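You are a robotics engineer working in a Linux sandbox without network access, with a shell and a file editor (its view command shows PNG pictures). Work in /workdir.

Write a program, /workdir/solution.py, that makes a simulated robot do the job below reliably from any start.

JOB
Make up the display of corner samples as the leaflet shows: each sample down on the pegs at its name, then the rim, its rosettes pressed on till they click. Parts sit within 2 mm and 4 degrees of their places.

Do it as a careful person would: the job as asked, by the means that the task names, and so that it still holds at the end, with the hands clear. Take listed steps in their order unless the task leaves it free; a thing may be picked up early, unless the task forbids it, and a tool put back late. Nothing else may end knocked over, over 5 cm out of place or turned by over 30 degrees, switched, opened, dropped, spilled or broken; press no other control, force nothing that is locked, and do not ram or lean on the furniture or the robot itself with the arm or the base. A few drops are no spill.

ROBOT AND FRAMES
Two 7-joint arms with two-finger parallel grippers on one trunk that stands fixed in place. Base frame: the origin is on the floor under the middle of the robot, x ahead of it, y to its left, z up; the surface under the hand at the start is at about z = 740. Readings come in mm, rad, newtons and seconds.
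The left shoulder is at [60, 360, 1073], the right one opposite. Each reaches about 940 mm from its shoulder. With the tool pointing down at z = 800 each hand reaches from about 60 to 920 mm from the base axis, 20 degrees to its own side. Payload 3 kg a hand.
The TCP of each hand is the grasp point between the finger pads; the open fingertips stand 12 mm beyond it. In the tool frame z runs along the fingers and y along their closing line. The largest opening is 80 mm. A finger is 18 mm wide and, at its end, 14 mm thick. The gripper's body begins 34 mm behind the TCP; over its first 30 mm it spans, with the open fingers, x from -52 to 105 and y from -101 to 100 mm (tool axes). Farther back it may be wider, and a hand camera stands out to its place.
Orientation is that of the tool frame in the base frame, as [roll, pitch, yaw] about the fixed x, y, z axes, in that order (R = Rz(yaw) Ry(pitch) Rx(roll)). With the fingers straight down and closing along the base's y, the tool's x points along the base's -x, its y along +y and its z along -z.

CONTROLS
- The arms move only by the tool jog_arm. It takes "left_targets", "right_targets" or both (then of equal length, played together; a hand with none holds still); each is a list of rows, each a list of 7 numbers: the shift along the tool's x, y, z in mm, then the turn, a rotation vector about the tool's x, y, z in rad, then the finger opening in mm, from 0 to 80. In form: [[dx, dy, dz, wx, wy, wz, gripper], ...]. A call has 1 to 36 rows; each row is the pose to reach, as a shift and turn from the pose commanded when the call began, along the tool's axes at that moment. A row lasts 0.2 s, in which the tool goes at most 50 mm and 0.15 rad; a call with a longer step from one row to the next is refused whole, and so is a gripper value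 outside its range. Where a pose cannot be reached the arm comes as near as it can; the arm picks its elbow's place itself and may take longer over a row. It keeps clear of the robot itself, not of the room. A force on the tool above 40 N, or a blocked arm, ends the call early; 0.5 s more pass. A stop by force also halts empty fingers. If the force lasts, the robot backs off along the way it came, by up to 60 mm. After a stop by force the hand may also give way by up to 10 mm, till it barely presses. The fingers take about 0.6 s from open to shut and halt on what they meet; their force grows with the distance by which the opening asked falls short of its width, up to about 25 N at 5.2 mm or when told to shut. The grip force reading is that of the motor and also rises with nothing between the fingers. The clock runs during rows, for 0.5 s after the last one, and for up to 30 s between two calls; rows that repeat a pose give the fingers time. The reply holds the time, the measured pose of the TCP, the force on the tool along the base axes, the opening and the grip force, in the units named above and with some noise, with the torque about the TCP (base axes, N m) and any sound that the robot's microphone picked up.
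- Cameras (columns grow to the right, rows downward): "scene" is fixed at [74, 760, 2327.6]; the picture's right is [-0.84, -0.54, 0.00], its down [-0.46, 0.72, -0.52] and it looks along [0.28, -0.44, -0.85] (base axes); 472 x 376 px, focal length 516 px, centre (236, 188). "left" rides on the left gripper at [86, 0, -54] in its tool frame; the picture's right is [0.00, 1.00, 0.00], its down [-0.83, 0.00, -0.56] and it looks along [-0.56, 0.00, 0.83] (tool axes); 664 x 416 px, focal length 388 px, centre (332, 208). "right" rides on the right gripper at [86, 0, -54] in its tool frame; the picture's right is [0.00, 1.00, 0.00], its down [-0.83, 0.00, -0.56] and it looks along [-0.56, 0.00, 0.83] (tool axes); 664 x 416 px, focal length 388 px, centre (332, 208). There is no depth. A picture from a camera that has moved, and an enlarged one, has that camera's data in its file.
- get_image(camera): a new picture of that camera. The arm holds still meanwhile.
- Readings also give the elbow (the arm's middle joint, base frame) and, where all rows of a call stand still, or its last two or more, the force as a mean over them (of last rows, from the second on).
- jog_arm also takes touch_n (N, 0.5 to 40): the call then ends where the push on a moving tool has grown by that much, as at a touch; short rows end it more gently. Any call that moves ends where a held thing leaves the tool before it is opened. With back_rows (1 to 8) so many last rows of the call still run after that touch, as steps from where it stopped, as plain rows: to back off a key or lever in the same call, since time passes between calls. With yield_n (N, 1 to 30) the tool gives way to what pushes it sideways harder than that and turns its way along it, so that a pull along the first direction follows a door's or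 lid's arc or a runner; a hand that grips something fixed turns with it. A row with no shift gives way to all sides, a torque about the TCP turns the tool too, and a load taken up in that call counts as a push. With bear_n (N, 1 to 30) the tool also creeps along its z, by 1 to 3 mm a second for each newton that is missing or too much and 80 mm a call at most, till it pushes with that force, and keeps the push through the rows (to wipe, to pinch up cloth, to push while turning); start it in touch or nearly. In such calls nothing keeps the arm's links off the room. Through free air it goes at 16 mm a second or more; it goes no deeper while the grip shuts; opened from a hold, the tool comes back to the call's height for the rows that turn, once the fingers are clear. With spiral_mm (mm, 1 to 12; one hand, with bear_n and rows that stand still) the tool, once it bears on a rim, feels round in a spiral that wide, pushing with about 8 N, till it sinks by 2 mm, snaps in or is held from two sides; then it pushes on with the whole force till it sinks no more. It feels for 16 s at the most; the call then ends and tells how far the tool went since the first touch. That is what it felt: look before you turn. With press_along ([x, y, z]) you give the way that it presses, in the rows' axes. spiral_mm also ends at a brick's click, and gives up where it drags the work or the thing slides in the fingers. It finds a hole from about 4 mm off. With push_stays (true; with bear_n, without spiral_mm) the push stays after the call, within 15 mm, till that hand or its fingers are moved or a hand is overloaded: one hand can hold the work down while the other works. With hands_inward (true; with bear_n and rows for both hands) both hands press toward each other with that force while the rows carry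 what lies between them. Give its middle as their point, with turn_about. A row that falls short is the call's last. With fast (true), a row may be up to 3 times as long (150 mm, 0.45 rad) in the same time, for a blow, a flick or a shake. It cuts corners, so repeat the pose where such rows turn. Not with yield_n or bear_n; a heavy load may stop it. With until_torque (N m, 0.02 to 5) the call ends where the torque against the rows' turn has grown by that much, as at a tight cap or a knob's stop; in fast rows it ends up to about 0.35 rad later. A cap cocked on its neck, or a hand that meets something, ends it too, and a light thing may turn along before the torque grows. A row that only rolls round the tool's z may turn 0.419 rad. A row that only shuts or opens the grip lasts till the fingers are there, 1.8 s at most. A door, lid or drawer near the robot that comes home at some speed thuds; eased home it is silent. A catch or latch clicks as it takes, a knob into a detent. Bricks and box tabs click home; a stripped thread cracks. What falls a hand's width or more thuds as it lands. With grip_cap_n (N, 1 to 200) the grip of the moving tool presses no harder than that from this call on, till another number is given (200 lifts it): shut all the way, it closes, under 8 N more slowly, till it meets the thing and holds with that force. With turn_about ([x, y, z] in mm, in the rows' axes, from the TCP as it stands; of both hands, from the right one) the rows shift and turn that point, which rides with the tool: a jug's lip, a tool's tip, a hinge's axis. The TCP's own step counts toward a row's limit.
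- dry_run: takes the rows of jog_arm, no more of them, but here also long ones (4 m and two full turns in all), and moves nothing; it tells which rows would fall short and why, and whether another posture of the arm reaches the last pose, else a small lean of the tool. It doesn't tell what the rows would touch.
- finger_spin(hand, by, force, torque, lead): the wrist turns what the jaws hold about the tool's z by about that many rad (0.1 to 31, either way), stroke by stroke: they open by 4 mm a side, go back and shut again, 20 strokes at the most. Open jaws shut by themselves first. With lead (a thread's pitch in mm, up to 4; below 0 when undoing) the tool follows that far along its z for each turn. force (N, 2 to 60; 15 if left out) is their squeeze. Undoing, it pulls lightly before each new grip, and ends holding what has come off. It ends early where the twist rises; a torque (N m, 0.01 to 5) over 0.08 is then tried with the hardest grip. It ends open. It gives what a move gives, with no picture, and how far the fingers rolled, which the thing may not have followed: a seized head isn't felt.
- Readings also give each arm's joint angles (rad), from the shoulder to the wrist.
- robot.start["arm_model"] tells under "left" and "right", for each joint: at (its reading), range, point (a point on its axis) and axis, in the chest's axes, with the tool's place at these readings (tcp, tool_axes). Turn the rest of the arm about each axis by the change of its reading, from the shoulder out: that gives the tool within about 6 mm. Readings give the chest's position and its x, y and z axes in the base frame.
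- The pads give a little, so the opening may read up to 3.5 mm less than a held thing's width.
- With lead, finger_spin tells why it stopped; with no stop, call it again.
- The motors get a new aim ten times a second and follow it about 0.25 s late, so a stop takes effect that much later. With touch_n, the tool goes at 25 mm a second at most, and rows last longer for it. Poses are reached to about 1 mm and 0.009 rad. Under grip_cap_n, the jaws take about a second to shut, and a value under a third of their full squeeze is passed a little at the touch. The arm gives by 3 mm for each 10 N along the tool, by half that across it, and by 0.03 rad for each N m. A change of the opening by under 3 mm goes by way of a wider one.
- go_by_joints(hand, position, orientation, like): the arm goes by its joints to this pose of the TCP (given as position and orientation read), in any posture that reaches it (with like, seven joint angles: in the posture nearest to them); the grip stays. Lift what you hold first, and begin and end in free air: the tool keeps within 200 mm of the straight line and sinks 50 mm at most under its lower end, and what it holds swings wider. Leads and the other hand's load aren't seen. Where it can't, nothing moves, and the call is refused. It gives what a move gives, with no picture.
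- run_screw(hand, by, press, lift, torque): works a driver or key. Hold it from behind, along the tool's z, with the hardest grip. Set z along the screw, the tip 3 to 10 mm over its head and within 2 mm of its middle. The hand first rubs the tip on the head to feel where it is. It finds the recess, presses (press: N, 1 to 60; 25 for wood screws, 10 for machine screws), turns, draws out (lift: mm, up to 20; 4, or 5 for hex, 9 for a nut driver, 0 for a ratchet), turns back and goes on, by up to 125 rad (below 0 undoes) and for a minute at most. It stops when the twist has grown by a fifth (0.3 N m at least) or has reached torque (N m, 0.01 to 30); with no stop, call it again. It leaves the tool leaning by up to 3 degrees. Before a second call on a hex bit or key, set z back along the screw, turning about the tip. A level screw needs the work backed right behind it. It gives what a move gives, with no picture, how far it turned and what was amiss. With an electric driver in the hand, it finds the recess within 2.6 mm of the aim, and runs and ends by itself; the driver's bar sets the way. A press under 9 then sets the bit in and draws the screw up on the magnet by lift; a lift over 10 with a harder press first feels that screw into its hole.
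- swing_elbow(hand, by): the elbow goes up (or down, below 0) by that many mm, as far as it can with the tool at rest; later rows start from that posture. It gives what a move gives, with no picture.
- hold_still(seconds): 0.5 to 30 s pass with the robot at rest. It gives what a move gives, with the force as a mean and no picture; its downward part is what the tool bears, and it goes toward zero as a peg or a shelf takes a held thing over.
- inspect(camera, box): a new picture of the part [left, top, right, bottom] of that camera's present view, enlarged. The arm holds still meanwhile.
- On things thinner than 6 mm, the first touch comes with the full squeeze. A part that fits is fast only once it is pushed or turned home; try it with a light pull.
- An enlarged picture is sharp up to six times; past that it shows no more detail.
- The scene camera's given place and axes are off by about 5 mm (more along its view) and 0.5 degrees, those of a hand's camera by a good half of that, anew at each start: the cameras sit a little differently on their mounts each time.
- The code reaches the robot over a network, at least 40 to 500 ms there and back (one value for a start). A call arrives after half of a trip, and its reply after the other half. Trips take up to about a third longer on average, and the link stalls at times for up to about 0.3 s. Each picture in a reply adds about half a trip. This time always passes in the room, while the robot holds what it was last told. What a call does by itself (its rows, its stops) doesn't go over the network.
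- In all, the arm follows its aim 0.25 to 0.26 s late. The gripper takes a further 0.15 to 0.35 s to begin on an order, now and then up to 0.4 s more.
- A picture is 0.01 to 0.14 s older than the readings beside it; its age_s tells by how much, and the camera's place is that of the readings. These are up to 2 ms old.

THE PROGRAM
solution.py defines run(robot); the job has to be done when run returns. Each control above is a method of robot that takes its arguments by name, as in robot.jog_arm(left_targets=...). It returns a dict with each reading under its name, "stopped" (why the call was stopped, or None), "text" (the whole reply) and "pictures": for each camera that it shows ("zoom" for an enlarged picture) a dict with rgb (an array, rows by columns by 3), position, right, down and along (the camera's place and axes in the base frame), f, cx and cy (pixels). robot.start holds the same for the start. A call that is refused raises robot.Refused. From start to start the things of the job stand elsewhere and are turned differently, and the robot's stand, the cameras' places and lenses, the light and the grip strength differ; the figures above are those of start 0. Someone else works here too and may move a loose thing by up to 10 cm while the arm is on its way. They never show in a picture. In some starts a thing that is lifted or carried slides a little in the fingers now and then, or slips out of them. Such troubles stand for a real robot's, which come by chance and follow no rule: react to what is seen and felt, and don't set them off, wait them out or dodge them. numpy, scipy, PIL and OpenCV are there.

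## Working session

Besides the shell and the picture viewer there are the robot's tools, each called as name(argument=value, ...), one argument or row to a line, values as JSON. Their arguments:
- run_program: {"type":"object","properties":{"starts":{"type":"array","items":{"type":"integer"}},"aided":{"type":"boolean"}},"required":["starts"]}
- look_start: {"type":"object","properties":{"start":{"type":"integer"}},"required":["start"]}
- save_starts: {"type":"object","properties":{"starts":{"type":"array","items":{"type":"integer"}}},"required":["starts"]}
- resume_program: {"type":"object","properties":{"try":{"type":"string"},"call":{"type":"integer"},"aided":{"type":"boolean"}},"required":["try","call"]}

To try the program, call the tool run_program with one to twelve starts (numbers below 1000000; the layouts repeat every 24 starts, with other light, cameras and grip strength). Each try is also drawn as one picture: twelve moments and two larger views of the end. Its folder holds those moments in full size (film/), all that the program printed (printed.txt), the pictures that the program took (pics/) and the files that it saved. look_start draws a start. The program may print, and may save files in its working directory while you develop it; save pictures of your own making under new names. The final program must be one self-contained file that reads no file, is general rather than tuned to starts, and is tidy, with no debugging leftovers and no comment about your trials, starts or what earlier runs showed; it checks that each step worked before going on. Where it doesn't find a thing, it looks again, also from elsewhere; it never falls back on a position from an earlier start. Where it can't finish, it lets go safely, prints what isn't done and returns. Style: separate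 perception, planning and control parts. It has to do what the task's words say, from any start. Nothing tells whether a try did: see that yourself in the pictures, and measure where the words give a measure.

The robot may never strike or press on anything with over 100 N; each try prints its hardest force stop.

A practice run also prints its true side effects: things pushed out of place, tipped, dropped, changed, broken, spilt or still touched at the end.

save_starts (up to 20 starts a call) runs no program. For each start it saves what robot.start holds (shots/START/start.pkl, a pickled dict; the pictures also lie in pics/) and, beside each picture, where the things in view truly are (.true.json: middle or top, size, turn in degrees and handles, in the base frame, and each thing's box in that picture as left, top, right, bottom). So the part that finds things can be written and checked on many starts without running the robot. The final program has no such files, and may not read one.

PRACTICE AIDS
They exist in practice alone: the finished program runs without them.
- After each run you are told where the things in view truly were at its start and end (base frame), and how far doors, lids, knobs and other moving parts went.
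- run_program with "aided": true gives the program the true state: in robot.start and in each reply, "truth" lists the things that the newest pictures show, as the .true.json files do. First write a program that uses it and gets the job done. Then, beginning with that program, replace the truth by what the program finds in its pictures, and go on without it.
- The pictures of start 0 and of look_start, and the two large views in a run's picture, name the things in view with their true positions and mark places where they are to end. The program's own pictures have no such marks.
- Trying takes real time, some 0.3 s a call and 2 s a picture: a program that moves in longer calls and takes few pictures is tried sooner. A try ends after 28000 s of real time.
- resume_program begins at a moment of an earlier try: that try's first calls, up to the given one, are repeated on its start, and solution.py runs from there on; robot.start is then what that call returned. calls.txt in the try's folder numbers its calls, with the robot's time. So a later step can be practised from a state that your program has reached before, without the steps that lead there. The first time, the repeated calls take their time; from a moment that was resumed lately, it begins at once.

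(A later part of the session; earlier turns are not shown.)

```bash
cd /workdir; cat src/25*.py src/30*.py
```

```text
# ======================================================================================
# Perception: the board, and the cameras' calibration on it
# ======================================================================================

class Grid:
    """A level raster: rows run along the base's x, columns along its y."""

    def __init__(self, low, high, cell):
        self.low, self.cell = np.asarray(low, float), cell
        self.shape = tuple(np.maximum(np.ceil((high - self.low) / cell), 1).astype(int))

    def points(self, z):
        index = np.stack(np.indices(self.shape), -1)
        return np.dstack([self.low + index * self.cell, np.full(self.shape, z)])

    def index(self, points):
        return (np.asarray(points)[..., :2] - self.low) / self.cell

    def fill(self, image, corners, value):
        outline = cv2.convexHull(np.rint(self.index(corners)[:, ::-1] * 16).astype(np.int32))
        cv2.fillConvexPoly(image, outline, value, shift=4)


def grid_under(view, z, cell):
    """The raster that covers what a view shows of the level z, as far as it shows it well."""
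    corners = view.on_level(view.size * [[0, 0], [0, 1], [1, 0], [1, 1]], z)[:, :2]
    reach = 1.5 * (view.eye[2] - z)
    corners = np.clip(corners, view.eye[:2] - reach, view.eye[:2] + reach)
    return Grid(corners.min(0), corners.max(0), cell)


def top_view(view, grid, z, covers=()):
    """The view's features laid out on the level z, and where no finger or cover hides it."""
    points = grid.points(z)
    pixels = view.project(points)
    clear = np.ones(view.rgb.shape[:2], np.uint8)
    fingers = [apply(view.tool, box_corners(b, 1.5)) for b in finger_boxes(view.gap)]
    for corners in [*fingers, *covers]:
        cv2.fillConvexPoly(clear, cv2.convexHull(view.project(corners).astype(np.int32)), 0)
    valid = cv2.remap(clear, (pixels - 0.5).astype(np.float32), None, cv2.INTER_NEAREST) > 0
    valid &= (points - view.eye) @ view.pose[:3, 2] > 1
    blur = max(0.7, round(0.8 * grid.cell * view.f / (view.eye[2] - z)) / 2)
    return view.read(pixels, blur), valid


def board_pattern(yaw, cell):
    """A small picture of the empty board turned by yaw: brightness, and wood against felt."""
    grid = Grid((-240, -240), (241, 241), cell)
    light, wood = np.zeros(grid.shape, np.float32), np.zeros(grid.shape, np.float32)

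    def paint(image, where, b, value):
        grid.fill(image, apply(flat_pose(0, 0, 0, yaw) @ where, box_corners(b)), value)

    paint(wood, np.eye(4), BOARD.boxes[0], 1)
    paint(wood, np.eye(4), BOARD.boxes[0] - [0, 0, 0, 21, 21, 0], -0.3)
    for slot in SLOTS.values():
        for leg in SHAPES["black"].boxes:
            paint(light, slot, leg, -1)
        paint(light, slot, box((13, 63), (2, 16), (0, 1)), 2)
    return [cv2.GaussianBlur(image - image.mean() * (image != 0) / (image != 0).mean(), (0, 0), 1)
            for image in (light, wood)]


def find_board(views, z):
    """The fit of the board, looked for near the level z."""
    best = (-np.inf,)
    for view in views:
        grid = grid_under(view, z, 4.0)
        values, valid = top_view(view, grid, z)
        light = np.clip(values[..., 0] - cv2.medianBlur(values[..., 0], 5), -0.2, 0.2)
        warm = np.clip(warmth(values) - np.median(warmth(values)[valid]), -0.3, 0.3)
        for yaw in np.arange(-180, 180, 3) * DEG:
            score = sum(cv2.filter2D(image * valid * share, -1, pattern, borderType=cv2.BORDER_CONSTANT)
                        for image, share, pattern in zip((light, warm), (1, 0.2), board_pattern(yaw, 4.0)))
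            peak = np.unravel_index(score.argmax(), score.shape)
            if score[peak] > best[0]:
                best = (score[peak], view, flat_pose(*grid.points(z)[peak], yaw))
    return fit_shape(BOARD, best[2], [best[1]], [7, 7, 12, 0.01, 0.01, 0.04])


def felt_colour(view, board):
    """The camera's red, green and blue on the strip of felt between the two rows."""
    points = apply(board, [(0, y, 0) for y in np.arange(-150, 150, 3.0)])
    pixels = view.project(points[view.sees(points)]).astype(int)
    return view.rgb[pixels[:, 1], pixels[:, 0]]


def calibrate(views, board):
    """Sets each camera's error so that all its views show one level board. Gives the board."""
    cameras = list({id(view.camera): view.camera for view in views}.values())
    sightings = []
    for view in views:
        own = fit_shape(BOARD, board, [view], [8, 8, 8, 0.02, 0.02, 0.03])
        if own.quality > 0.5 and own.seen > 500:
            scan = EdgeScan(view, BOARD, own.pose, (), 2.0)
            places, worth = scan.match(np.zeros(scan.count), max(0.8, 0.4 * np.median(scan.scale)))
            sightings.append((view, scan, scan.pixels + scan.across * places[:, None], worth))

    def unpack(x):
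        errors = {id(c): pose(*e.reshape(2, 3)) for c, e in zip(cameras, x[4:].reshape(-1, 6))}
        return flat_pose(*board[:3, 3] + x[:3], yaw_of(board) + x[3]), errors

    def residuals(x):
        where, errors = unpack(x)
        out = [0.3 * (x[4:].reshape(-1, 6) / [3, 3, 3, 0.006, 0.006, 0.006]).ravel()]
        for view, scan, pixels, worth in sightings:
            eye = pose(-view.camera.shift) @ view.stated @ errors[id(view.camera)]
            local = apply(inverse(eye) @ where, scan.local)
            miss = view.centre + view.f * local[:, :2] / local[:, 2:] - pixels
            out.append((miss * scan.across).sum(1) * worth)
        return np.concatenate(out)

    start = np.zeros(4 + 6 * len(cameras))
    rough = least_squares(residuals, start, x_scale="jac").x
    result = least_squares(residuals, rough, loss="soft_l1", f_scale=0.3, x_scale="jac")
    where, errors = unpack(result.x)
    for camera in cameras:
        camera.error = errors[id(camera)]
    for view in views:
        view.update()
    for camera in cameras:
        felt = [felt_colour(view, where) for view in views if view.camera is camera]
        camera.white = np.median(np.vstack(felt), axis=0)
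    return where


def camera_from(pairs):
    """A camera's stated mount, from pairs of the tool's pose and the camera's stated pose."""
    tools, cameras = (np.array(poses) for poses in zip(*pairs))
    terms = np.vstack([np.c_[tool[:3, :3], np.eye(3)] for tool in tools] + [0.05 * np.eye(6)[3:]])
    solution = np.linalg.lstsq(terms, np.r_[(cameras - tools)[:, :3, 3].ravel(), 0, 0, 0])[0]
    turns = Rotation.from_matrix([(inverse(t) @ c)[:3, :3] for t, c in pairs])
    return Camera(pose(solution[:3], turns.mean().as_rotvec()), solution[3:])


# ======================================================================================
# Perception: finding the loose parts
# ======================================================================================

CELL = 2.0
ALONG_X, ALONG_Y, HOLE, WOOD = range(4)
# Outlines seen from above, as strokes (what is seen, from, to, offset, weight) about the origin.
OUTLINES = {
    "sample": [stroke for d in (ALONG_X, ALONG_Y) for stroke in (
        (d, 4, 82, 0, 1), (d, 22, 82, 18, 1), (d, 2, 16, 85, 0.7))],
    **{kind: [(WOOD, 8 - n / 2, n / 2 - 8, 0, 1)] + [stroke for s in (1, -1) for stroke in (
        (ALONG_X, 8 - n / 2, n / 2 - 8, s * 11, 1), (ALONG_Y, -8, 8, s * n / 2, 0.3),
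        (HOLE, s * (n / 2 - 11), s * (n / 2 - 11), 0, 0.8))] for kind, n in RAIL_LENGTH.items()},
}
UNSEEN = 0.35
LEAN_DOUBT = 0.1       # what a leaning fit gains from its freedom alone
LEAST_QUALITY, MOST_MISS, MOST_COST = 0.42, 5.0, -3.0     # for a sighting to count


def soften(values, half):
    return values ** 2 / (values ** 2 + half ** 2)


def spot_map(channel, inner, outer):
    """By how much the disc round each cell exceeds nearly all of a ring round it."""
    disc = cv2.GaussianBlur(channel, (0, 0), inner / CELL)
    smooth = cv2.GaussianBlur(channel, (0, 0), 0.6)
    ring = [np.roll(smooth, np.rint(p[:2]).astype(int), (0, 1)) for p in circle(0, 0, 0, outer / CELL, 12)]
    return np.maximum(disc - np.sort(ring, axis=0)[-2], 0)


def edge_maps(values):
    """How plainly each cell lies on or beside an edge along x, and one along y."""
    slopes = [cv2.Sobel(values, -1, 1 - axis, axis, ksize=1) for axis in (0, 1)]
    maps = []
    for axis in (0, 1):
        across, along = (np.sqrt(cv2.transform(cv2.blur(slope, (1, 5) if axis == 0 else (5, 1)) ** 2,
                                               np.ones((1, 3))))
                         for slope in (slopes[axis], slopes[1 - axis]))
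        strength = soften(np.maximum(across - 2 * along, 0), 0.1)
        maps.append(cv2.dilate(strength, np.ones((1, 3) if axis == 0 else (3, 1))))
    return maps


def outline_score(sums, strokes, quarter, pad):
    """The mean over the strokes, turned by so many quarter turns, for the origin at each cell."""
    rows, columns = np.array(sums[0][0].shape) - 2 * pad
    turn = np.linalg.matrix_power([[0, -1], [1, 0]], quarter)
    score = 0
    for kind, start, end, offset, weight in strokes:
        ends = np.array([(start, offset), (end, offset)])[:, ::-1 if kind == ALONG_Y else 1] @ turn.T
        low, high = np.sort(np.rint(ends / CELL).astype(int), axis=0) + pad
        axis = (quarter + (kind == ALONG_Y)) % 2
        table = sums[axis if kind < HOLE else kind][axis]
        low[axis] -= 1
        total = [table[i:i + rows, j:j + columns] for i, j in (low, high)]
        score = score + (total[1] - total[0]) * (weight / (high[axis] - low[axis]))
    return score / sum(stroke[4] for stroke in strokes)


def peaks(score, least, apart):
    tops = (score > least) & (score >= cv2.dilate(score, np.ones((apart, apart))))
    return np.argwhere(tops)


def outline_hints(view, kinds, z):
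    """Places on the level z where the view shows such outlines: (score, kind, pose)."""
    if not kinds:
        return []
    grid = grid_under(view, z, CELL)
    values, valid = top_view(view, grid, z)
    holes = cv2.dilate(soften(spot_map(-values[..., 0], 1.2, 7), 0.15), np.ones((5, 5)))
    marks = np.array([holes, np.clip(4 * warmth(values) - 1, 0, 1), valid], np.float32)
    size, pad = int(np.hypot(*grid.shape)), int(RAIL_LENGTH["long"] / 2 / CELL) + 3
    hints = []
    for angle in np.arange(0, 90, 2 if set(kinds) & set(RAIL_LENGTH) else 5) * DEG:
        turn = pose(turn=angle * UP)[:2, :2]
        origin = np.array(grid.shape) / 2 - turn @ [size / 2, size / 2]
        warp = np.c_[turn[::-1, ::-1], origin[::-1]]
        turned, holes, wood, known = (
            cv2.warpAffine(image, warp, (size, size), flags=cv2.WARP_INVERSE_MAP | cv2.INTER_LINEAR)
            for image in (values, *marks))
        known = cv2.erode(known, np.ones((5, 5))) > 0.99
        maps = [np.where(known, m, np.float32(UNSEEN)) for m in (*edge_maps(turned), holes, wood)]
        sums = [[np.pad(m, pad, constant_values=UNSEEN).cumsum(axis) for axis in (0, 1)] for m in maps]
        for kind in kinds:
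            for quarter in range(4 if kind == "sample" else 2):
                score = outline_score(sums, OUTLINES[kind], quarter, pad).astype(np.float32)
                for cell in peaks(score, 0.6, 7):
                    x, y = grid.low + (turn @ cell + origin) * CELL
                    hints.append((score[tuple(cell)], kind,
                                  flat_pose(x, y, z, angle + quarter * np.pi / 2)))
    return hints


def rosette_hints(view, z):
    """Places on the level z where the view shows a small patch as yellow as brass."""
    grid = grid_under(view, z, CELL)
    values, valid = top_view(view, grid, z)
    yellow = np.where(valid, -values[..., 2], np.median(-values[..., 2][valid]))
    score = soften(spot_map(yellow, 5, 17), 0.12) * valid
    return [(score[tuple(cell)], "rosette", flat_pose(*grid.low + cell * CELL, z, 0))
            for cell in peaks(score, 0.35, 7)]


def covered_share(shape, where, other_shape, other_where):
    """How much of one shape lies within the other's outline, seen from above."""
    local = apply(inverse(other_where) @ where, shape.skin)[:, None, :2]
    inside = np.abs(local - other_shape.boxes[:, :2]) < other_shape.boxes[:, 3:5]
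    return inside.all(2).any(1).mean()


def best_views(shape, where, views):
    """The few views that show the shape largest and most fully."""
    points = apply(where, shape.skin)
    middle = points.mean(0)
    shares = [view.sees(points).mean() for view in views]
    worth = [share * view.f * (view.eye - middle)[2] / np.sum((view.eye - middle) ** 2)
             for view, share in zip(views, shares)]
    return [views[k] for k in np.argsort(worth)[::-1][:4] if shares[k] > 0.3]


def resting_fit(name, guesses, views, hulls, slack, lies_evenly):
    """The fit of a part that lies flat as in one of the guesses or, failing that, leans.

    lies_evenly tells of a flat pose whether there is nothing about for the part to lean on.
    """
    shape = SHAPES[name]
    lever = np.abs(shape.points - shape.middle).max(0)
    turn = 0 if name == "rosette" else min(slack / lever[0], 0.15)
    fits = [fit_shape(shape, guess, views, [slack, slack, 0, 0, 0, turn], hulls) for guess in guesses]
    flat = max(fits, key=lambda fit: fit.quality)
    if flat.quality > (LEAST_QUALITY if name == "rosette" or lies_evenly(flat.pose) else 0.8):
        return flat
    roll, pitch = min(6 / lever[1], 0.25), min(8 / lever[0], 0.25)
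    starts = [flat.pose]
    if name in RAIL_LENGTH:
        starts += [raised(flat.pose, 4) @ pose(shape.middle, (angle, 0, 0)) @ pose(-shape.middle)
                   for angle in (-0.45, 0.45)]
    leaning = max((fit_shape(shape, start, views, [4, 4, 5, roll, pitch, turn / 2], hulls,
                             frame=start @ pose(shape.middle)) for start in starts),
                  key=lambda fit: fit.quality)
    underside = apply(leaning.pose, shape.skin * [1, 1, 0])[:, 2]
    lowest = min(guess[2, 3] for guess in guesses if tilt_of(guess) < 0.01)
    off_level = np.ptp(underside) > 3 or underside.min() > flat.pose[2, 3] + 4
    propped = underside.max() > lowest + 4.5
    if off_level and propped and leaning.quality > flat.quality + LEAN_DOUBT:
        leaning.quality -= LEAN_DOUBT
        return leaning
    return flat


def colour_miss(name, colour):
    """How unlike the part's own colour this one is; glare and shade count for little."""
    own = np.array(COLOURS[name])
    vivid = np.clip(colour[1:] @ own[1:] / (own[1:] @ own[1:] + 0.01), 0.7, 1.3)
    return np.linalg.norm([(colour[0] - own[0]) / 0.3, (vivid - 1) / 0.4,
                           *(colour[1:] - vivid * own[1:]) / 0.1])
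```

```bash
cd /workdir; cat src/35*.py src/40*.py
```

```text
# ======================================================================================
# Perception: the scene
# ======================================================================================

@dataclass(eq=False)
class Part:
    name: str
    pose: np.ndarray = None      # None while its place is unknown
    place: int = None            # which of its places on the board it sits in

    @property
    def shape(self):
        return SHAPES[self.name]

    @property
    def middle(self):
        return apply(self.pose, self.shape.middle)

    def corners(self, margin=0.0):
        return [apply(self.pose, box_corners(b, margin)) for b in self.shape.boxes]


def title(part):
    return {"sample": f"the {part.name} sample", "rosette": "a rosette"}.get(kind_of(part.name), f"a {part.name} rail")


def strongest_step(points, values, frame, span, width):
    """The straight line, nearly across the frame's x, beyond which the values rise most.

    Gives the rise, and a frame on the line whose x points beyond it.
    """
    best = (0.0, None)
    edges = np.arange(span[0] - width, span[1] + width + 1)
    for angle in np.arange(-8, 8.1, 0.5) * DEG:
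        turned = frame @ pose(turn=angle * UP)
        x = (points - turned[:3, 3]) @ turned[:3, 0]
        count, total = (np.r_[0, np.histogram(x, edges, weights=w)[0].cumsum()] for w in (None, values))
        means = (total[width:] - total[:-width]) / (count[width:] - count[:-width] + 30 * width)
        rise = means[width:] - means[:-width]
        if rise.max() > best[0]:
            best = (rise.max(), turned @ pose((span[0] + rise.argmax(), 0, 0)))
    return best


class Scene:
    """What is known of the table and the things on it."""

    TALL = 1500.0

    def __init__(self, board):
        self.board = board
        self.table = board[2, 3] - BOARD_THICKNESS
        self.parts = [Part(name) for name in KIT]
        self.grid = Grid(board[:2, 3] - (560, 800), board[:2, 3] + (420, 800), 1.0)
        self.floor = np.full(self.grid.shape, np.inf, np.float32)   # lowest height seen, over the table
        self.ground = np.full(self.grid.shape, self.table + TRAY_HEIGHT, np.float32)
        self.fixed = np.zeros(self.grid.shape, np.float32)          # leaflet and walls
        self.table_colour = None

    def known(self, without=()):
        return [part for part in self.parts if part.pose is not None and part not in without]

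    def missing(self):
        return [part for part in self.parts if part.pose is None]

    def hulls_round(self, name, where, without=()):
        """The hulls of the parts that lie near enough to hide some of this one."""
        own = apply(where, SHAPES[name].skin[::5])
        return [planes for part in self.known(without)
                if cdist(own, apply(part.pose, part.shape.skin[::5])).min() < 50
                for planes in world_hulls(part.shape, part.pose)]

    def levels_at(self, point):
        """The heights at which something may lie flat there."""
        beyond = (np.abs(apply(inverse(self.board), point)[:2]) - BOARD.boxes[0, 3:5]).max()
        on_board = [self.board[2, 3] + h for h in (0, PEG_HEIGHT, RAIL_HEIGHT, 20)] if beyond < 10 else []
        return on_board + ([self.table, self.table + TRAY_HEIGHT] if beyond > -10 else [])

    def lies_evenly(self, shape, where, without):
        """Whether the table or a tray has been seen all round that pose, and no other part lies there."""
        rim = np.vstack([surface_points([b * [1, 1, 0, 1, 1, 0] + [0, 0, 0, 5, 5, 0]], 5) for b in shape.boxes])
        floor = self.floor[tuple(self.cells(apply(where, rim)))]
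        floor = floor[np.isfinite(floor)]
        return (tilt_of(where) < 0.01 and len(floor) > len(rim) / 5
                and np.mean(abs(self.table + floor - where[2, 3]) < 2) > 0.9
                and not any(covered_share(shape, where, part.shape, part.pose) for part in self.known(without)))

    # ---- the parts

    def check(self, part, where, views):
        """The fit of the part close round that pose. None where the views show no such part there."""
        hulls = self.hulls_round(part.name, where, [part])
        turn = 0 if part.name == "rosette" else 2.5 / part.shape.points[:, 0].max()
        fit = fit_shape(part.shape, where, views, [3, 3, 0, 0, 0, turn], hulls)
        colour = skin_colour(part.shape, fit.pose, views, hulls)
        there = fit.quality > LEAST_QUALITY - 0.1 and colour is not None
        return fit if there and colour_miss(part.name, colour) < MOST_MISS else None

    def on_other_levels(self, shape, where, view, levels):
        """The flat poses on those levels at which the view would show the shape in the same spot."""
        top = apply(where, shape.middle * [1, 1, 1.5])
        ray = (top - view.eye) / (top - view.eye)[2]
        flat = pose(top, yaw_of(where) * UP) @ pose(-shape.middle * [1, 1, 1.5])
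        return [pose(ray * (z - flat[2, 3])) @ flat for z in levels]

    def refit(self, part, views, slack):
        """Measures a loose part again. Tells whether it is still there, and is what it was taken for.

        It takes two views to tell on which level it lies.
        """
        showing = best_views(part.shape, part.pose, views)
        if not showing:
            return False
        levels = sorted(self.levels_at(part.middle), key=lambda z: abs(z - part.pose[2, 3]))
        guesses = [part.pose] * int(tilt_of(part.pose) > 0.02)
        guesses += self.on_other_levels(part.shape, part.pose, showing[0], levels[:3 if showing[1:] else 1])
        alike = {other.name: other for other in self.parts
                 if other.place is None and kind_of(other.name) == kind_of(part.name)}
        misfits = self.misfits(sorted(alike), guesses, views, slack, [part])
        if not misfits:
            return False
        name = min(misfits, key=lambda name: misfits[name][1] - 1.5 * (name == part.name))
        if name == part.name:
            part.pose = misfits[name][0]
        elif misfits[name][1] < MOST_COST:
            part.pose, alike[name].pose = alike[name].pose, misfits[name][0]
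        return name == part.name

    def update(self, views):
        """Measures the loose parts in these views, forgets those that are gone, and seeks missing ones."""
        for part in self.known():
            if part.place is not None or part.pose is None:
                continue
            before, points = part.pose, apply(part.pose, part.shape.skin)
            showing = [view for view in best_views(part.shape, part.pose, views)
                       if view.sees(points).mean() > 0.7 and np.linalg.norm(view.eye - part.middle) < 450]
            if showing and not self.refit(part, showing, 4.0) and part.pose is before:
                part.pose = None
        self.search(views)
        self.read_floor(views)

    def is_taken(self, kind, where):
        """Whether a known part, the board's own pattern or the leaflet accounts for that outline."""
        shape = SHAPES["black" if kind == "sample" else kind]
        others = [(part.shape, part.pose, 0.3) for part in self.known()
                  if where[2, 3] < part.pose[2, 3] + 12]
        if kind != "rosette":
            others += [(SHAPES[name], self.board @ seat, 0.7)
                       for name in set(KIT) - {"rosette"} for seat in seats_of(name)]
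        feet = apply(inverse(self.board) @ where, shape.skin * [1, 1, 0])
        sunk = (feet[:, 2] < -5) & (np.abs(feet[:, :2]) < BOARD.boxes[0, 3:5] - 2).all(1)
        return (sunk.mean() > 0.1 or self.fixed[tuple(self.cells(feet.mean(0) + self.board[:3, 3]))] > self.table + 5
                or any(covered_share(shape, where, *other[:2]) > other[2] for other in others))

    def misfits(self, names, guesses, views, slack, without=()):
        """Fits one thing. Gives its pose and its misfit under each name that might be its own."""
        shape = SHAPES[names[0]]
        views, hulls = best_views(shape, guesses[0], views), self.hulls_round(names[0], guesses[0], without)
        colour = skin_colour(shape, guesses[0], views, hulls)
        if colour is None:
            return {}
        likeliest = min(names, key=lambda name: colour_miss(name, colour))
        first = resting_fit(likeliest, guesses, views, hulls, slack,
                            lambda where: self.lies_evenly(shape, where, without))
        colour = skin_colour(shape, first.pose, views, hulls)
        if colour is None or first.quality < LEAST_QUALITY - 0.1:
            return {}
        doubt = LEAN_DOUBT * (tilt_of(first.pose) > 0.01)
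        fits = {name: fit_shape(SHAPES[name], first.pose, views, [1, 1, 0, 0, 0, 0.01], hulls)
                for name in names if colour_miss(name, colour) < MOST_MISS}
        return {name: (fit.pose, colour_miss(name, colour) - 12 * (fit.quality - doubt))
                for name, fit in fits.items() if fit.quality - doubt > LEAST_QUALITY}

    def sightings(self, kind, hints, views, count):
        """The misfits of the things at the best hints."""
        names = sorted({part.name for part in self.missing() if kind_of(part.name) == kind})
        shape, tried, found = SHAPES[names[0]], [], []
        for _, where, view in sorted(hints, key=lambda hint: -hint[0]):
            guesses = self.on_other_levels(shape, raised(where, -1.5 * shape.middle[2]), view,
                                           self.levels_at(apply(where, shape.middle)))
            guesses = [guess for guess in guesses if not self.is_taken(kind, guess)]
            if not guesses or any(covered_share(shape, where, shape, other) > 0.75 for other in tried):
                continue
            tried.append(where)
            found.append({name: entry for name, entry in self.misfits(names, guesses, views, 6.0).items()
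                          if not self.is_taken(kind, entry[0])})
            if len(tried) == count:
                break
        return [names for names in found if names]

    def search(self, views):
        """Looks for the missing parts in these views."""
        z = self.table + 18
        kinds = [kind for kind in (*OUTLINES, "rosette")
                 if any(kind_of(part.name) == kind for part in self.missing())]
        hints = [(*hint, view) for view in views for hint in
                 outline_hints(view, [kind for kind in kinds if kind in OUTLINES], z)
                 + (rosette_hints(view, z) if "rosette" in kinds else [])]
        for group in (["sample"], ["short", "long"], ["rosette"]):
            found = []
            for kind in set(group) & set(kinds):
                own = [(score, where, view) for score, what, where, view in hints if what == kind]
                count = sum(kind_of(part.name) == kind for part in self.missing())
                found += self.sightings(kind, own, views, count + 7)
            self.name_sightings([part for part in self.missing() if kind_of(part.name) in group], found)

    def name_sightings(self, wanted, found):
        """Gives each wanted part the sighting that suits it, no two in the same spot."""
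        kept = []
        for names in sorted(found, key=lambda names: min(cost for _, cost in names.values())):
            name = min(names, key=lambda n: names[n][1])
            shape, where = SHAPES[name], names[name][0]
            if all(covered_share(shape, where, *other[:2]) < 0.3 for other in kept):
                kept.append((shape, where, names))
        costs = np.array([[names.get(part.name, (None, 0))[1] for *_, names in kept] for part in wanted])
        for i, j in zip(*linear_sum_assignment(np.minimum(costs, 0).reshape(len(wanted), len(kept)))):
            if costs[i, j] < MOST_COST:
                wanted[i].pose = kept[j][2][wanted[i].name][0]
                wanted[i].cost = costs[i, j]

    # ---- the table, the leaflet and the walls

    def cells(self, points):
        index = np.rint(self.grid.index(points)).astype(int)
        return np.moveaxis(np.clip(index, 0, np.array(self.grid.shape) - 1), -1, 0)

    def table_samples(self, views):
        """Points on the table's level and what the views show there."""
        points, values = [], []
        for view in views:
            grid = grid_under(view, self.table, 1.7)
            seen, valid = top_view(view, grid, self.table)
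            points.append(grid.points(self.table)[valid])
            values.append(seen[valid])
        return np.vstack(points), np.vstack(values)

    def find_surroundings(self, views):
        """The table's colour in front of the board, the leaflet behind it, and walls beside it."""
        points, values = self.table_samples(views)
        x, y, _ = apply(inverse(self.board), points).T
        self.table_colour = np.median(values[(x < -165) & (x > -260) & (abs(y) < 250)], axis=0)
        values = values - self.table_colour
        cells = self.grid.points(self.table)
        behind = (x > POST_X) & (abs(y) < 2 * POST_Y)
        paper = (values[:, 1:].sum(1) > 0.1) & (warmth(values) < 0.3) & (values[:, 0] > -0.2)
        middle = behind & (abs(y) < POST_Y)
        rise, foot = strongest_step(points[middle], paper[middle] * 1.0, self.board, (165, 380), 10)
        if rise > 0.25:
            depth, along, _ = apply(inverse(foot), points[behind & paper]).T
            along = along[(depth > 2) & (depth < 10)]
            centre = max(range(-120, 120, 2), key=lambda c: (abs(along - c) < LEAFLET_WIDTH / 2).sum())
            self.leaflet = foot @ pose((0, centre, -BOARD_THICKNESS))
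            for spread in ([12, 40, 0, 0, 0, 0.06], [3, 6, 0, 0, 0, 0.02]):
                self.leaflet = fit_shape(LEAFLET, self.leaflet, views, spread).pose
            depth, along, _ = np.moveaxis(apply(inverse(self.leaflet), cells), -1, 0)
            height = np.minimum(depth / np.tan(LEAFLET_LEAN), LEAFLET_HEIGHT * np.cos(LEAFLET_LEAN))
            self.fixed[:] = np.where((depth > 0) & (abs(along) < LEAFLET_WIDTH / 2 + 1),
                                     self.table + height, 0)
        plain = (np.abs(values[:, 1:]).max(1) < 0.15) & (x < POST_X + 100)
        self.walls = []
        for side in (1, -1):
            outer = plain & (side * y > 2 * POST_Y)
            rise, foot = strongest_step(points[outer], -warmth(values[outer]),
                                        self.board @ pose(turn=side * np.pi / 2 * UP), (450, 750), 20)
            if rise < 0.02:
                continue
            beyond = apply(inverse(foot), points)[:, 0]
            if np.median(warmth(values[(beyond > 0) & (beyond < 20)])) < -0.02:
                self.walls.append((rise, foot))
                self.fixed[apply(inverse(foot), cells)[..., 0] > 0] = self.TALL
        self.fixed[-1] = self.TALL

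    def read_floor(self, views):
        """Notes where the views show bare table, a tray, or something blue that may stand tall.

        A spot is bare if the table shows at it, or behind the point a tray's height above it.
        """
        covers = [corners for part in self.known() for corners in part.corners(2.0)]
        for view in views:
            under = grid_under(view, self.table, 1.0)
            low, high = self.cells(under.low), self.cells(under.low + under.shape)
            window = Grid(self.grid.low + low, self.grid.low + high, 1.0)
            floor = self.floor[low[0]:low[0] + window.shape[0], low[1]:low[1] + window.shape[1]]
            for level in (0, TRAY_HEIGHT - 1):
                values, valid = top_view(view, window, self.table + level, covers)
                values -= self.table_colour
                bare = (abs(warmth(values) + 0.04) < 0.2) & (abs(values[..., 1:].sum(2)) < 0.14)
                blue = cv2.morphologyEx(np.uint8(warmth(values) < -0.3), cv2.MORPH_OPEN, np.ones((15, 15)))
                height = np.where(cv2.medianBlur(np.uint8(bare), 3), 0, np.where(blue, self.TALL, TRAY_HEIGHT))
                np.minimum(floor, height, out=floor, where=valid, casting="unsafe")
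        apart, nearest = distance_transform_edt(np.isinf(self.floor), return_indices=True)
        floor = np.where(apart < 25, self.floor[tuple(nearest)], TRAY_HEIGHT)
        heap = binary_fill_holes(cv2.morphologyEx(np.uint8(floor == self.TALL), cv2.MORPH_CLOSE, np.ones((15, 15))))
        heap = np.uint8(heap)
        heap_height = np.minimum(12 + 0.8 * cv2.distanceTransform(heap, cv2.DIST_L2, 5), 80)
        self.ground = np.float32(self.table + np.where(heap, heap_height, floor))

    def mark_taken(self, shape, where):
        """Notes that something unknown lies under that shape."""
        for b in shape.boxes:
            for layer, base in ((self.floor, 0), (self.ground, self.table)):
                self.grid.fill(layer, apply(where, box_corners(b)), base + TRAY_HEIGHT)

    def heights(self, without=()):
        """The height of the topmost thing at each cell of the grid."""
        heights = self.ground.copy()
        for part in self.known():
            if part.pose[2, 3] < self.table + 2:
                for corners in part.corners(0.5):
                    self.grid.fill(heights, corners, self.table)
        solids = [apply(self.board, box_corners(b)) for b in BOARD.boxes]
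        solids += [corners for part in self.known(without) for corners in part.corners()]
        for corners in sorted(solids, key=lambda corners: corners[:, 2].max()):
            self.grid.fill(heights, corners, corners[:, 2].max())
        return np.maximum(heights, self.fixed)


# ======================================================================================
# Planning: what a hand can reach, and what it would touch
# ======================================================================================

SIDES = ("left", "right")
SIDE_SIGN = {"left": 1, "right": -1}            # which way along y each arm stands
DOWN = np.diag([-1.0, 1.0, -1.0, 1.0])          # the tool with its fingers straight down
UPPER_ARM, FOREARM, FOREARM_BEND, WRIST_ASIDE, WRIST_BACK = 326.5, 392.5, 12 * DEG, 88.0, 207.0
LEAST_STRETCH, MOST_ROLL = 205.0, 50 * DEG
TWIST_RANGE = (-114 * DEG, 204 * DEG)
MID_TWIST = np.mean(TWIST_RANGE)


def tool_pose(position, yaw, lean=(0, 0, 0)):
    """The tool pointing down, turned by yaw and then leant by a level rotation vector."""
    return pose(position, lean) @ pose(turn=yaw * UP) @ DOWN


def tool_yaw(tools):
    return np.arctan2(-tools[..., 1, 0] - tools[..., 0, 1], tools[..., 1, 1] - tools[..., 0, 0])


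def tool_lean(tool):
    axis = np.cross(-UP, tool[:3, 2])
    return unit(axis) * np.arctan2(np.linalg.norm(axis), -tool[2, 2])


class Reach:
    """One arm's joints and range. Its twist is the tool's turn about its own axis, counted inward."""

    def __init__(self, side, readings):
        model = readings["arm_model"][side]
        chest, tool = np.eye(4), np.eye(4)
        chest[:3] = np.c_[np.transpose(readings["chest axes"]), readings["chest position"]]
        tool[:3] = np.c_[np.transpose(model["tool_axes"]), model["tcp"]]
        self.side, self.tool = side, chest @ tool
        self.at, self.limits = np.array(model["at"]), np.transpose(model["range"])
        self.points, self.axes = apply(chest, model["point"]), unit(model["axis"] @ chest[:3, :3].T)
        self.shoulder = self.points[0]

    def links(self, joints):
        """How each link stands at these joint angles, from where the model has it."""
        turns = (pose(point, axis * angle) @ pose(-point)
                 for point, axis, angle in zip(self.points, self.axes, joints - self.at))
        return list(accumulate(turns, np.matmul))

    def joints_for(self, tool):
        """The joint angles for that pose, with the elbow on top and the forearm hardly rolled."""
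        x, y, _ = self.wrist(tool)
        joints = np.array([np.arctan2(y, x) * self.axes[0, 2], 0.4, 0, 1.9, 0, 0.8, -self.twist(tool)])
        pull = np.diag([0, 0, 20, 0, 3, 0, 0])
        for _ in range(10):
            links = self.links(joints)
            now = links[-1] @ self.tool
            axes = np.array([link[:3, :3] @ axis for link, axis in zip(links, self.axes)])
            levers = now[:3, 3] - [apply(link, point) for link, point in zip(links, self.points)]
            rates = np.vstack([np.cross(axes, levers).T, 200 * axes.T, pull, 5 * np.eye(7)])
            miss = np.r_[(tool - now)[:3, 3], 200 * turn_of(tool @ inverse(now)), -pull @ joints, np.zeros(7)]
            joints = np.clip(joints + np.clip(np.linalg.lstsq(rates, miss)[0], -0.4, 0.4), *self.limits)
        return joints

    def swing(self, start, goal):
        """The tool's poses while the joints turn evenly from the one set of angles to the other."""
        count = int(np.abs((goal - start) * [25, 25, 15, 20, 12, 12, 8]).max()) + 2
        return [self.links(joints)[-1] @ self.tool for joints in np.linspace(start, goal, count)]

    def wrist(self, tools):
        """The way from the shoulder to the last joint."""
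        return tools[..., :3, 3] - WRIST_BACK * tools[..., :3, 2] - self.shoulder

    def posture(self, tools, near=MID_TWIST):
        """How far the arm must stretch for each pose, how far its forearm must roll, and its twist."""
        wrist, along = self.wrist(tools), tools[..., :3, 2]
        aside = unit(np.cross(along, wrist))
        outward = np.cross(aside, along)
        centre = wrist - WRIST_ASIDE * outward
        stretch = np.linalg.norm(centre, axis=-1)
        corner = np.arccos(np.minimum((stretch ** 2 + FOREARM ** 2 - UPPER_ARM ** 2) / (2 * stretch * FOREARM), 1))
        slope = (np.arcsin(centre[..., 2] / stretch) - corner - FOREARM_BEND)[..., None]
        forearm = unit(centre * [1, 1, 0]) * np.cos(slope) + UP * np.sin(slope)
        ahead, across = (forearm * outward).sum(-1), (forearm * aside).sum(-1)
        roll = np.arctan2(across * np.sign(ahead), abs(ahead) + 0.03)
        x, y = ((outward * tools[..., :3, k]).sum(-1) for k in (0, 1))
        return stretch, roll, nearest_angle(SIDE_SIGN[self.side] * (np.arctan2(y, -x) - roll), near)

    def twist(self, tools, near=MID_TWIST):
        return self.posture(tools, near)[2]

    def yaw(self, tool, near):
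        """The tool's yaw with as many whole turns as the wrist has there."""
        x, y, _ = self.wrist(tool)
        return nearest_angle(tool_yaw(tool), np.arctan2(y, x) - SIDE_SIGN[self.side] * self.twist(tool, near))

    def spare(self, tools):
        """How far inside the arm's range each pose lies; a degree at the wrist counts as 2 mm."""
        stretch, roll, twist = self.posture(tools)
        own_half = SIDE_SIGN[self.side] * tools[..., 1, 3] + 0.6 * tools[..., 0, 3] - 130
        angles = np.min([twist - TWIST_RANGE[0], TWIST_RANGE[1] - twist, MOST_ROLL - abs(roll)], axis=0)
        return np.min([UPPER_ARM + FOREARM - stretch, (stretch - LEAST_STRETCH) / 2, own_half, 2 * angles / DEG], axis=0)

    def strain(self, tools):
        """A cost that grows toward the edge of the range, and is infinite beyond it."""
        spare = self.spare(tools)
        return np.where(spare < 3, np.inf, (np.maximum(50 - spare, 0) / 25) ** 2)

    def path(self, start, goal, step, turn_step, twist=MID_TWIST):
        """Poses on the straight way to the goal, turning the way that the wrist's range allows."""
        ends = [np.r_[tool[:3, 3], self.yaw(tool, near), tool_lean(tool)]
                for tool, near in ((start, twist), (goal, MID_TWIST))]
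        change = ends[1] - ends[0]
        turn = abs(change[3]) + np.linalg.norm(change[4:])
        count = int(max(np.linalg.norm(change[:3]) / step, turn / turn_step)) + 1
        return [tool_pose(v[:3], v[3], v[4:]) for v in np.linspace(*ends, count + 1)[1:]]


# The gripper's body with its camera, and the wrist, in the tool's frame.
HAND = np.vstack([
    surface_points([box((-19, 19), (-94, 94), (-44, -34)), box((-22, 22), (-102, 102), (-70, -44)),
                    box((-53, -22), (-18, 18), (-84, -47)), box((76, 108), (-14, 14), (-85, -49))], 10),
    surface_points([box((-27, 27), (-102, 102), (-135, -70)), box((27, 76), (-8, 8), (-100, -65))], 20),
    surface_points([box((-50, 50), (-50, 50), (-300, -105))], 34)])


@cache
def finger_points(gap):
    boxes = finger_boxes(gap)
    return np.vstack([surface_points(boxes[:2], 3.7), surface_points(boxes[2:], 6)])


class Room:
    """The scene's heights, for asking whether something fits."""

    def __init__(self, scene, without=()):
        self.scene, self.heights, self.widened = scene, scene.heights(without), {}

    def overlap(self, where, points, slack):
        """By how much these points must rise to be clear of all that is within slack of them."""
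        if slack not in self.widened:
            outline = cv2.MORPH_ELLIPSE if slack < 8 else cv2.MORPH_RECT
            self.widened[slack] = cv2.dilate(self.heights,
                                             cv2.getStructuringElement(outline, (2 * slack + 1,) * 2))
        points = apply(where, points)
        return (self.widened[slack][tuple(self.scene.cells(points))] - points[:, 2]).max()

    def hand_fits(self, tool, gap, slack):
        return (self.overlap(tool, finger_points(gap), slack) < -0.5
                and self.overlap(tool, HAND, slack + 1) < -1)
```

```bash
cd /workdir; cat src/45*.py
```

```text
# ======================================================================================
# Planning: grips, moves and routes
# ======================================================================================

@dataclass(frozen=True)
class Grip:
    width: float
    most_rise: float      # how much higher than usual the fingers may take it


GRIPS = {"sample": Grip(LEG_WIDTH, 4.0), "short": Grip(RAIL_WIDTH, 5.0), "long": Grip(RAIL_WIDTH, 5.0),
         "rosette": Grip(2 * ROSETTE_PROFILE[0][0], 1.5)}
LEANS = np.array([0, 10, -10, 20, -20, 26, -26, 32, 38, 43]) * DEG      # about the closing line
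SIDE_ROLL = 12 * DEG
TIP_CLEARANCE, TIP_BEYOND, FINGER_HALF = 2.7, 11.5, 9.0
# The room that the open fingers leave round the part, the room round them, and what that costs.
PICK_ROOMS = ((8, 4, 0), (6, 2, 1.5), (3, 1, 5))


@dataclass(eq=False)
class Hold:
    """A way to hold a part."""
    spot: np.ndarray      # a frame under the gripped spot, in the part's frame; y is the closing line
    tool: np.ndarray      # the tool in the part's frame
    cost: float
    exact: bool           # whether the part's place in the hand is known well enough to seat it


def grip_spots(name):
    """Where a part can be gripped: (frame, cost, whether it may be seated so)."""
    if name == "rosette":
        return [(np.eye(4), 0, True)]
    if name in SLOTS:
        # Near a leg's end, with the corner toward the camera, the fingers fit between neighbours.
        return [(flat_pose(*((along, 9) if leg == 0 else (9, along)), 0, (leg + back) * np.pi / 2),
                 0.3 * back + (70 - along) / 20, along == 70 and not back)
                for leg in (0, 1) for along in (70, 55, 40) for back in (0, 2)]
    # Beside a seated rail there is room for a finger only between the samples' ends.
    between = FIRST_TIP_Y - LEG * np.sqrt(0.5) - SLOT_PITCH * np.arange(0.5, 5)
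    seating = [0, ROW_X] if name == "short" else abs(between)
    others = [0, 45, 90, 120, RAIL_LENGTH[name] / 2 - 32]
    return [(pose((along, 0, 0)), (along / 70) ** 2, exact) for exact, spots in ((True, seating), (False, others))
            for along in sorted({sign * spot for spot in spots for sign in (1, -1)})]


@cache
def holds_of(name):
    holds = []
    for spot, cost, exact in grip_spots(name):
        for lean in LEANS:
            height = TIP_CLEARANCE + TIP_BEYOND * np.cos(lean) + FINGER_HALF * abs(np.sin(lean))
            tool = spot @ tool_pose(height * UP, 0, (0, lean, 0))
            inside = np.abs(apply(tool, HAND)[:, None] - SHAPES[name].boxes[:, :3]) < SHAPES[name].boxes[:, 3:] + 4
            if not inside.all(2).any():
                holds.append(Hold(spot, tool, cost + (lean / (15 * DEG)) ** 2, exact))
    return holds


def centred_between_pads(where, hold):
    """A part's pose in the tool's frame, once the pads have turned and pushed it to lie between them."""
    spot = where @ hold.spot @ pose(7 * UP)
    wanted = np.sign(spot[1, 1]) * np.array([0, 1, 0])
    turn = pose(turn=np.cross(spot[:3, 1], wanted))
    return pose(spot[:3, 3] * [1, 0, 1]) @ turn @ pose(-spot[:3, 3]) @ where


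@dataclass(eq=False)
class Pick:
    side: str
    hold: Hold
    stance: np.ndarray    # the part's pose, of those that are alike the one that the hold refers to
    tool: np.ndarray
    opening: float
    cost: float
    square: bool          # whether the fingers meet the part just as the hold has it


@dataclass(eq=False)
class Ending:
    """A way to bring a part to its place."""
    side: str
    hold: Hold
    target: np.ndarray    # the part's pose when it is let go
    place: int
    cost: float


@dataclass(eq=False)
class Move:
    part: Part
    pick: Pick
    target: np.ndarray
    place: int = None     # None where the part is only set aside


@dataclass(eq=False)
class Load:
    """A part in the hand."""
    part: Part
    hold: Hold
    where: np.ndarray     # the part's pose in the tool's frame


def release_poses(name):
    """Poses about its seat at which a part may be let go, with their costs.

    A long rail may be let go once it is on the posts, where the hand can't follow it down.
    """
    poses = [(np.eye(4), 0)]
    if name == "long":
        poses += [(pose(rise * UP) @ pose(10 * UP, (roll * DEG, 0, 0)) @ pose(-10 * UP), 1 + abs(roll) / 3)
                  for rise, roll in ((4, 0), (4, 4), (4, -4), (8, 0), (8, 4), (8, -4), (8, 8), (8, -8))]
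    return poses


class Planner:
    def __init__(self, scene, reaches):
        self.scene, self.reaches = scene, reaches
        self.failed = []      # poses of the tool at which a grip went wrong

    # ---- taking a part up

    def pick_at(self, name, hold, stance, roll, room):
        """The tool's pose, opening and cost for this hold, rolled about the part. None if blocked."""
        grip = GRIPS[kind_of(name)]
        pivot = hold.spot @ pose(7 * UP)
        tool = stance @ pivot @ pose(turn=(roll, 0, 0)) @ inverse(pivot) @ hold.tool
        doubt = 6 * sum(np.linalg.norm(other[:3, 3] - tool[:3, 3]) < 12
                        and np.linalg.norm(turn_of(inverse(other) @ tool)) < 0.4 for other in self.failed)
        for play, slack, cost in PICK_ROOMS:
            opening = round(grip.width + 2 * play + 10 * abs(np.sin(roll)))
            rise = max(room.overlap(tool, finger_points(opening), slack) + 1.2, 0)
            if rise <= grip.most_rise and room.hand_fits(raised(tool, rise), opening, slack):
                return raised(tool, rise), opening, cost + rise + doubt, rise < 1 and abs(roll) < 0.01
        return None

    def picks(self, part, room, holds, rolled):
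        """The free ways to take the part with these holds; rolled: also with the hand rolled."""
        for hold in holds:
            stances = part.pose @ likenesses(part.name)
            strains = {side: reach.strain(stances @ hold.tool) for side, reach in self.reaches.items()}
            for k, stance in enumerate(stances):
                if min(strain[k] for strain in strains.values()) == np.inf and not rolled:
                    continue
                slant = np.arcsin((stance @ hold.spot)[2, 1])
                rolls = {0, -slant / 2, -slant, SIDE_ROLL - slant, -SIDE_ROLL - slant} if rolled else {0}
                for roll in rolls if part.name != "rosette" else {-slant}:
                    found = self.pick_at(part.name, hold, stance, roll, room)
                    for side, reach in self.reaches.items() if found else ():
                        tool, opening, cost, square = found
                        cost += hold.cost + reach.strain(tool) + (roll / (6 * DEG)) ** 2 / 2
                        if cost < np.inf:
                            yield Pick(side, hold, stance, tool, opening, cost, square)

    # ---- putting it down

    def endings(self, part):
        """For each arm, hold and free place, the best way to seat the part."""
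        room, name = Room(self.scene, [part]), part.name
        taken = {other.place for other in self.scene.parts if other.name == name and other is not part}
        releases, release_costs = zip(*release_poses(name))
        gap = round(GRIPS[kind_of(name)].width)
        rooms = ((gap + 8, 3, 0), (gap, 1, 1))
        endings = []
        for place, seat in enumerate(seats_of(name)):
            if place in taken:
                continue
            targets = (self.scene.board @ seat @ likenesses(name)[:, None] @ releases).reshape(-1, 4, 4)
            for hold in holds_of(name):
                for side, reach in self.reaches.items() if hold.exact else ():
                    tools = targets @ hold.tool
                    costs = hold.cost + reach.strain(tools) + np.resize(release_costs, len(tools))
                    best = None
                    for k in np.argsort(costs):
                        if costs[k] >= (best.cost if best else np.inf):
                            break
                        extra = next((cost for opening, slack, cost in rooms
                                      if room.hand_fits(tools[k], opening, slack)), np.inf)
                        extra += 3 * (room.overlap(tools[k], HAND, 6) > -2)
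                        if costs[k] + extra < (best.cost if best else np.inf):
                            best = Ending(side, hold, targets[k], place, costs[k] + extra)
                    endings += [best] if best else []
        return sorted(endings, key=lambda ending: ending.cost)

    def free_poses(self, part, room):
        """Poses on the bare table in front of the board with room round the part, and their costs."""
        scene = self.scene
        room_round = cv2.distanceTransform((room.heights < scene.table + 1).astype(np.uint8), cv2.DIST_L2, 5)
        x, y = np.mgrid[-350:-170:15, -480:481:15].reshape(2, -1)
        middles = apply(scene.board, np.c_[x, y, np.full(len(x), -BOARD_THICKNESS)])
        outline = surface_points(part.shape.boxes * [1, 1, 0, 1, 1, 0], 20) - part.shape.middle * [1, 1, 0]
        poses, costs = [], []
        for yaw in np.arange(0, 360, 30 if part.name in RAIL_LENGTH else 45) * DEG:
            turn = flat_pose(0, 0, 0, yaw)
            around = room_round[tuple(scene.cells(middles[:, None] + apply(turn, outline)))].min(1)
            for middle, free in zip(middles[around > 18], around[around > 18]):
                poses.append(pose(middle) @ turn @ pose(-part.shape.middle * [1, 1, 0]))
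                costs.append(max(36 - free, 0) / 3)
        return np.array(poses).reshape(-1, 4, 4), np.array(costs)

    def parking(self, part, grips, endings, room):
        """Where to set the part aside, so that it can be seated from there.

        grips: (side, tool in the part's frame, cost). Gives the number of the grip to use, and the pose.
        """
        poses, costs = self.free_poses(part, room)
        onward = np.full(len(poses), 30.0)
        for ending in endings[:24]:
            tools = poses[:, None] @ likenesses(part.name)[::3 if part.name == "rosette" else 1] @ ending.hold.tool
            way = np.linalg.norm(poses[:, :2, 3] - ending.target[:2, 3], axis=1) / 300
            onward = np.minimum(onward, ending.cost + way + self.reaches[ending.side].strain(tools).min(1))
        costs = costs + onward + np.linalg.norm(poses[:, :2, 3] - part.pose[:2, 3], axis=1) / 300
        totals = np.array([cost + costs + self.reaches[side].strain(poses @ tool) for side, tool, cost in grips])
        opening = round(GRIPS[kind_of(part.name)].width + 14)
        for index in np.argsort(totals, axis=None)[:300]:
            i, j = np.unravel_index(index, totals.shape)
            if totals[i, j] < np.inf and room.overlap(poses[j] @ grips[i][1], finger_points(opening), 6) < 2 \
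                    and room.overlap(poses[j] @ grips[i][1], HAND, 10) < -3:
                return i, poses[j]
        return None

    # ---- what to do next

    def seating_move(self, part, endings, room):
        if tilt_of(part.pose) > 2 * DEG:
            return None
        best, move = np.inf, None
        picks = self.picks(part, room, list({ending.hold: 0 for ending in endings}), rolled=False)
        for pick in picks:
            for ending in endings:
                way = np.linalg.norm(ending.target[:2, 3] - part.middle[:2]) / 300
                cost = pick.cost + ending.cost - pick.hold.cost + way
                if (pick.square and pick.hold is ending.hold and pick.side == ending.side and cost < best
                        and cost < endings[0].cost + 12):
                    best, move = cost, Move(part, pick, ending.target, ending.place)
        return move

    def parking_move(self, part, endings, room):
        picks = [pick for pick in self.picks(part, room, holds_of(part.name), rolled=False)
                 if tilt_of(part.pose) < 2 * DEG]
        picks = picks or list(self.picks(part, room, holds_of(part.name), rolled=True))
        picks = [pick for side in SIDES
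                 for pick in sorted((p for p in picks if p.side == side), key=lambda p: p.cost)[:10]]
        found = picks and self.parking(part, [(p.side, p.hold.tool, p.cost) for p in picks], endings, room)
        return Move(part, picks[found[0]], found[1]) if found else None

    def hindrances(self, part, waiting):
        """The fewest loose parts, nearest first, without which this one could be taken."""
        own = apply(part.pose, part.shape.skin)
        apart = {other: cdist(own, apply(other.pose, other.shape.skin)).min()
                 for other in self.scene.known(waiting) if other.place is None}
        near = sorted((other for other in apart if apart[other] < 60), key=apart.get)
        for group in [[other] for other in near] + [near] * (len(near) > 1):
            room = Room(self.scene, [part, *group])
            holds = [hold for hold in holds_of(part.name) if hold.cost < 5]
            if any(self.picks(part, room, holds, rolled=tilt_of(part.pose) > 2 * DEG)):
                yield from group

    def next_move(self, part, waiting=()):
        """The move that seats the part or, failing that, brings that nearer. None if there is none.

        waiting: the parts that this one is in the way of; it is then only set aside.
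        """
        room, endings = Room(self.scene, [part]), self.endings(part)
        move = (not waiting and self.seating_move(part, endings, room)) or self.parking_move(part, endings, room)
        if move:
            return move
        waiting = [*waiting, part]
        moves = (self.next_move(other, waiting) for other in self.hindrances(part, waiting))
        return next(filter(None, moves), None)

    # ---- routes and poses for the empty hand

    def route(self, side, start, goal, opening, load=None):
        """A free way to the goal: for each leg its end, and whether the arm may swing there by its joints."""
        reach, scene = self.reaches[side], self.scene
        room = Room(scene, [load.part] if load else [])
        points = np.vstack([HAND, surface_points(finger_boxes(opening), 8)]
                           + ([apply(load.where, surface_points(load.part.shape.boxes, 10))] if load else []))

        def in_the_open(tool):
            x, y, _ = apply(inverse(scene.board), tool[:3, 3])
            return pose(scene.board[:3, :3] @ [min(x, -130) - x, np.clip(y, -250, 250) - y, 0]) @ tool

        def leg(a, b):
            """Its cost, and whether it is a swing."""
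            line = reach.path(a, b, 20, 0.08)
            if len(line) > 2 and all(room.overlap(tool, points, 20) < -12
                                     for tool in reach.swing(reach.joints_for(a), reach.joints_for(b))):
                return len(line) + 8 + 10 * max(-reach.spare(b), 0), True
            if any(room.overlap(tool, points, 1) > -4 for tool in line):
                return np.inf, False
            return 5 * len(line) + np.maximum(-reach.spare(np.array(line)), 0).sum(), False

        best, legs = np.inf, None
        for height in scene.table + np.array([0, 85, 130, 200]):
            first, last = (raised(tool, max(height - tool[2, 3], 0)) for tool in (start, goal))
            climb = sum(6 + rise / 10 for rise in (first[2, 3] - start[2, 3], last[2, 3] - goal[2, 3]) if rise)
            for via in ([], [in_the_open(first)], [in_the_open(last)], [in_the_open(first), in_the_open(last)]):
                stops = [first, *via, last]
                least = sum(len(reach.path(a, b, 20, 0.08)) + 4 for a, b in zip(stops, stops[1:]))
                if climb + least + 4 < best:
                    costs, swings = zip(*map(leg, stops, stops[1:]))
                    if climb + sum(costs) < best:
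                        best, legs = climb + sum(costs), list(zip([*stops, goal], [False, *swings, False]))
        return legs

    def lookout(self, side, mount, point, distance, yaw, pitch):
        """A free pose, as near as may be to the one asked, from which the camera looks at the point."""
        room, choices = Room(self.scene), []
        for turn in np.arange(-180, 180, 30):
            for tilt in (30, 15, 0, -15, -30):
                for farther in (1, 1.25, 1.6):
                    tool = look_pose(mount, point, distance * farther, yaw + turn * DEG, tilt * DEG)
                    cost = (abs(turn) / 30 + abs(tilt - pitch / DEG) / 12 + 5 * (farther - 1)
                            + self.reaches[side].strain(tool))
                    choices.append((cost, tool))
        for cost, tool in sorted(choices, key=lambda choice: choice[0]):
            if (cost < np.inf and room.overlap(tool, HAND, 20) < -20
                    and room.overlap(tool, finger_points(80), 20) < -20):
                return tool
        return None

    def press_pose(self, point):
        """The arm and the pose with which the shut fingertips rest on that point."""
        room, choices = Room(self.scene), []
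        for yaw in np.arange(0, 360, 30) * DEG:
            for lean in LEANS[:5]:
                lowest_edge = pose((-FINGER_HALF * np.sign(lean), 0, TIP_BEYOND))
                tool = flat_pose(*point, yaw) @ tool_pose((0, 0, 0), 0, (0, lean, 0)) @ inverse(lowest_edge)
                choices += [(reach.strain(tool) + (lean / (8 * DEG)) ** 2, side, tool)
                            for side, reach in self.reaches.items()]
        for cost, side, tool in sorted(choices, key=lambda choice: choice[0]):
            if cost < np.inf and room.hand_fits(raised(tool, 1.5), 0, 3):
                return side, tool
        return None


def look_pose(mount, point, distance, yaw, pitch):
    """The tool's pose at which its camera has the point in the middle of its picture."""
    tool = flat_pose(0, 0, 0, yaw) @ pose(turn=(0, pitch, 0)) @ DOWN
    tool[:3, 3] = point - apply(tool @ mount, (0, 0, distance))
    return tool
```

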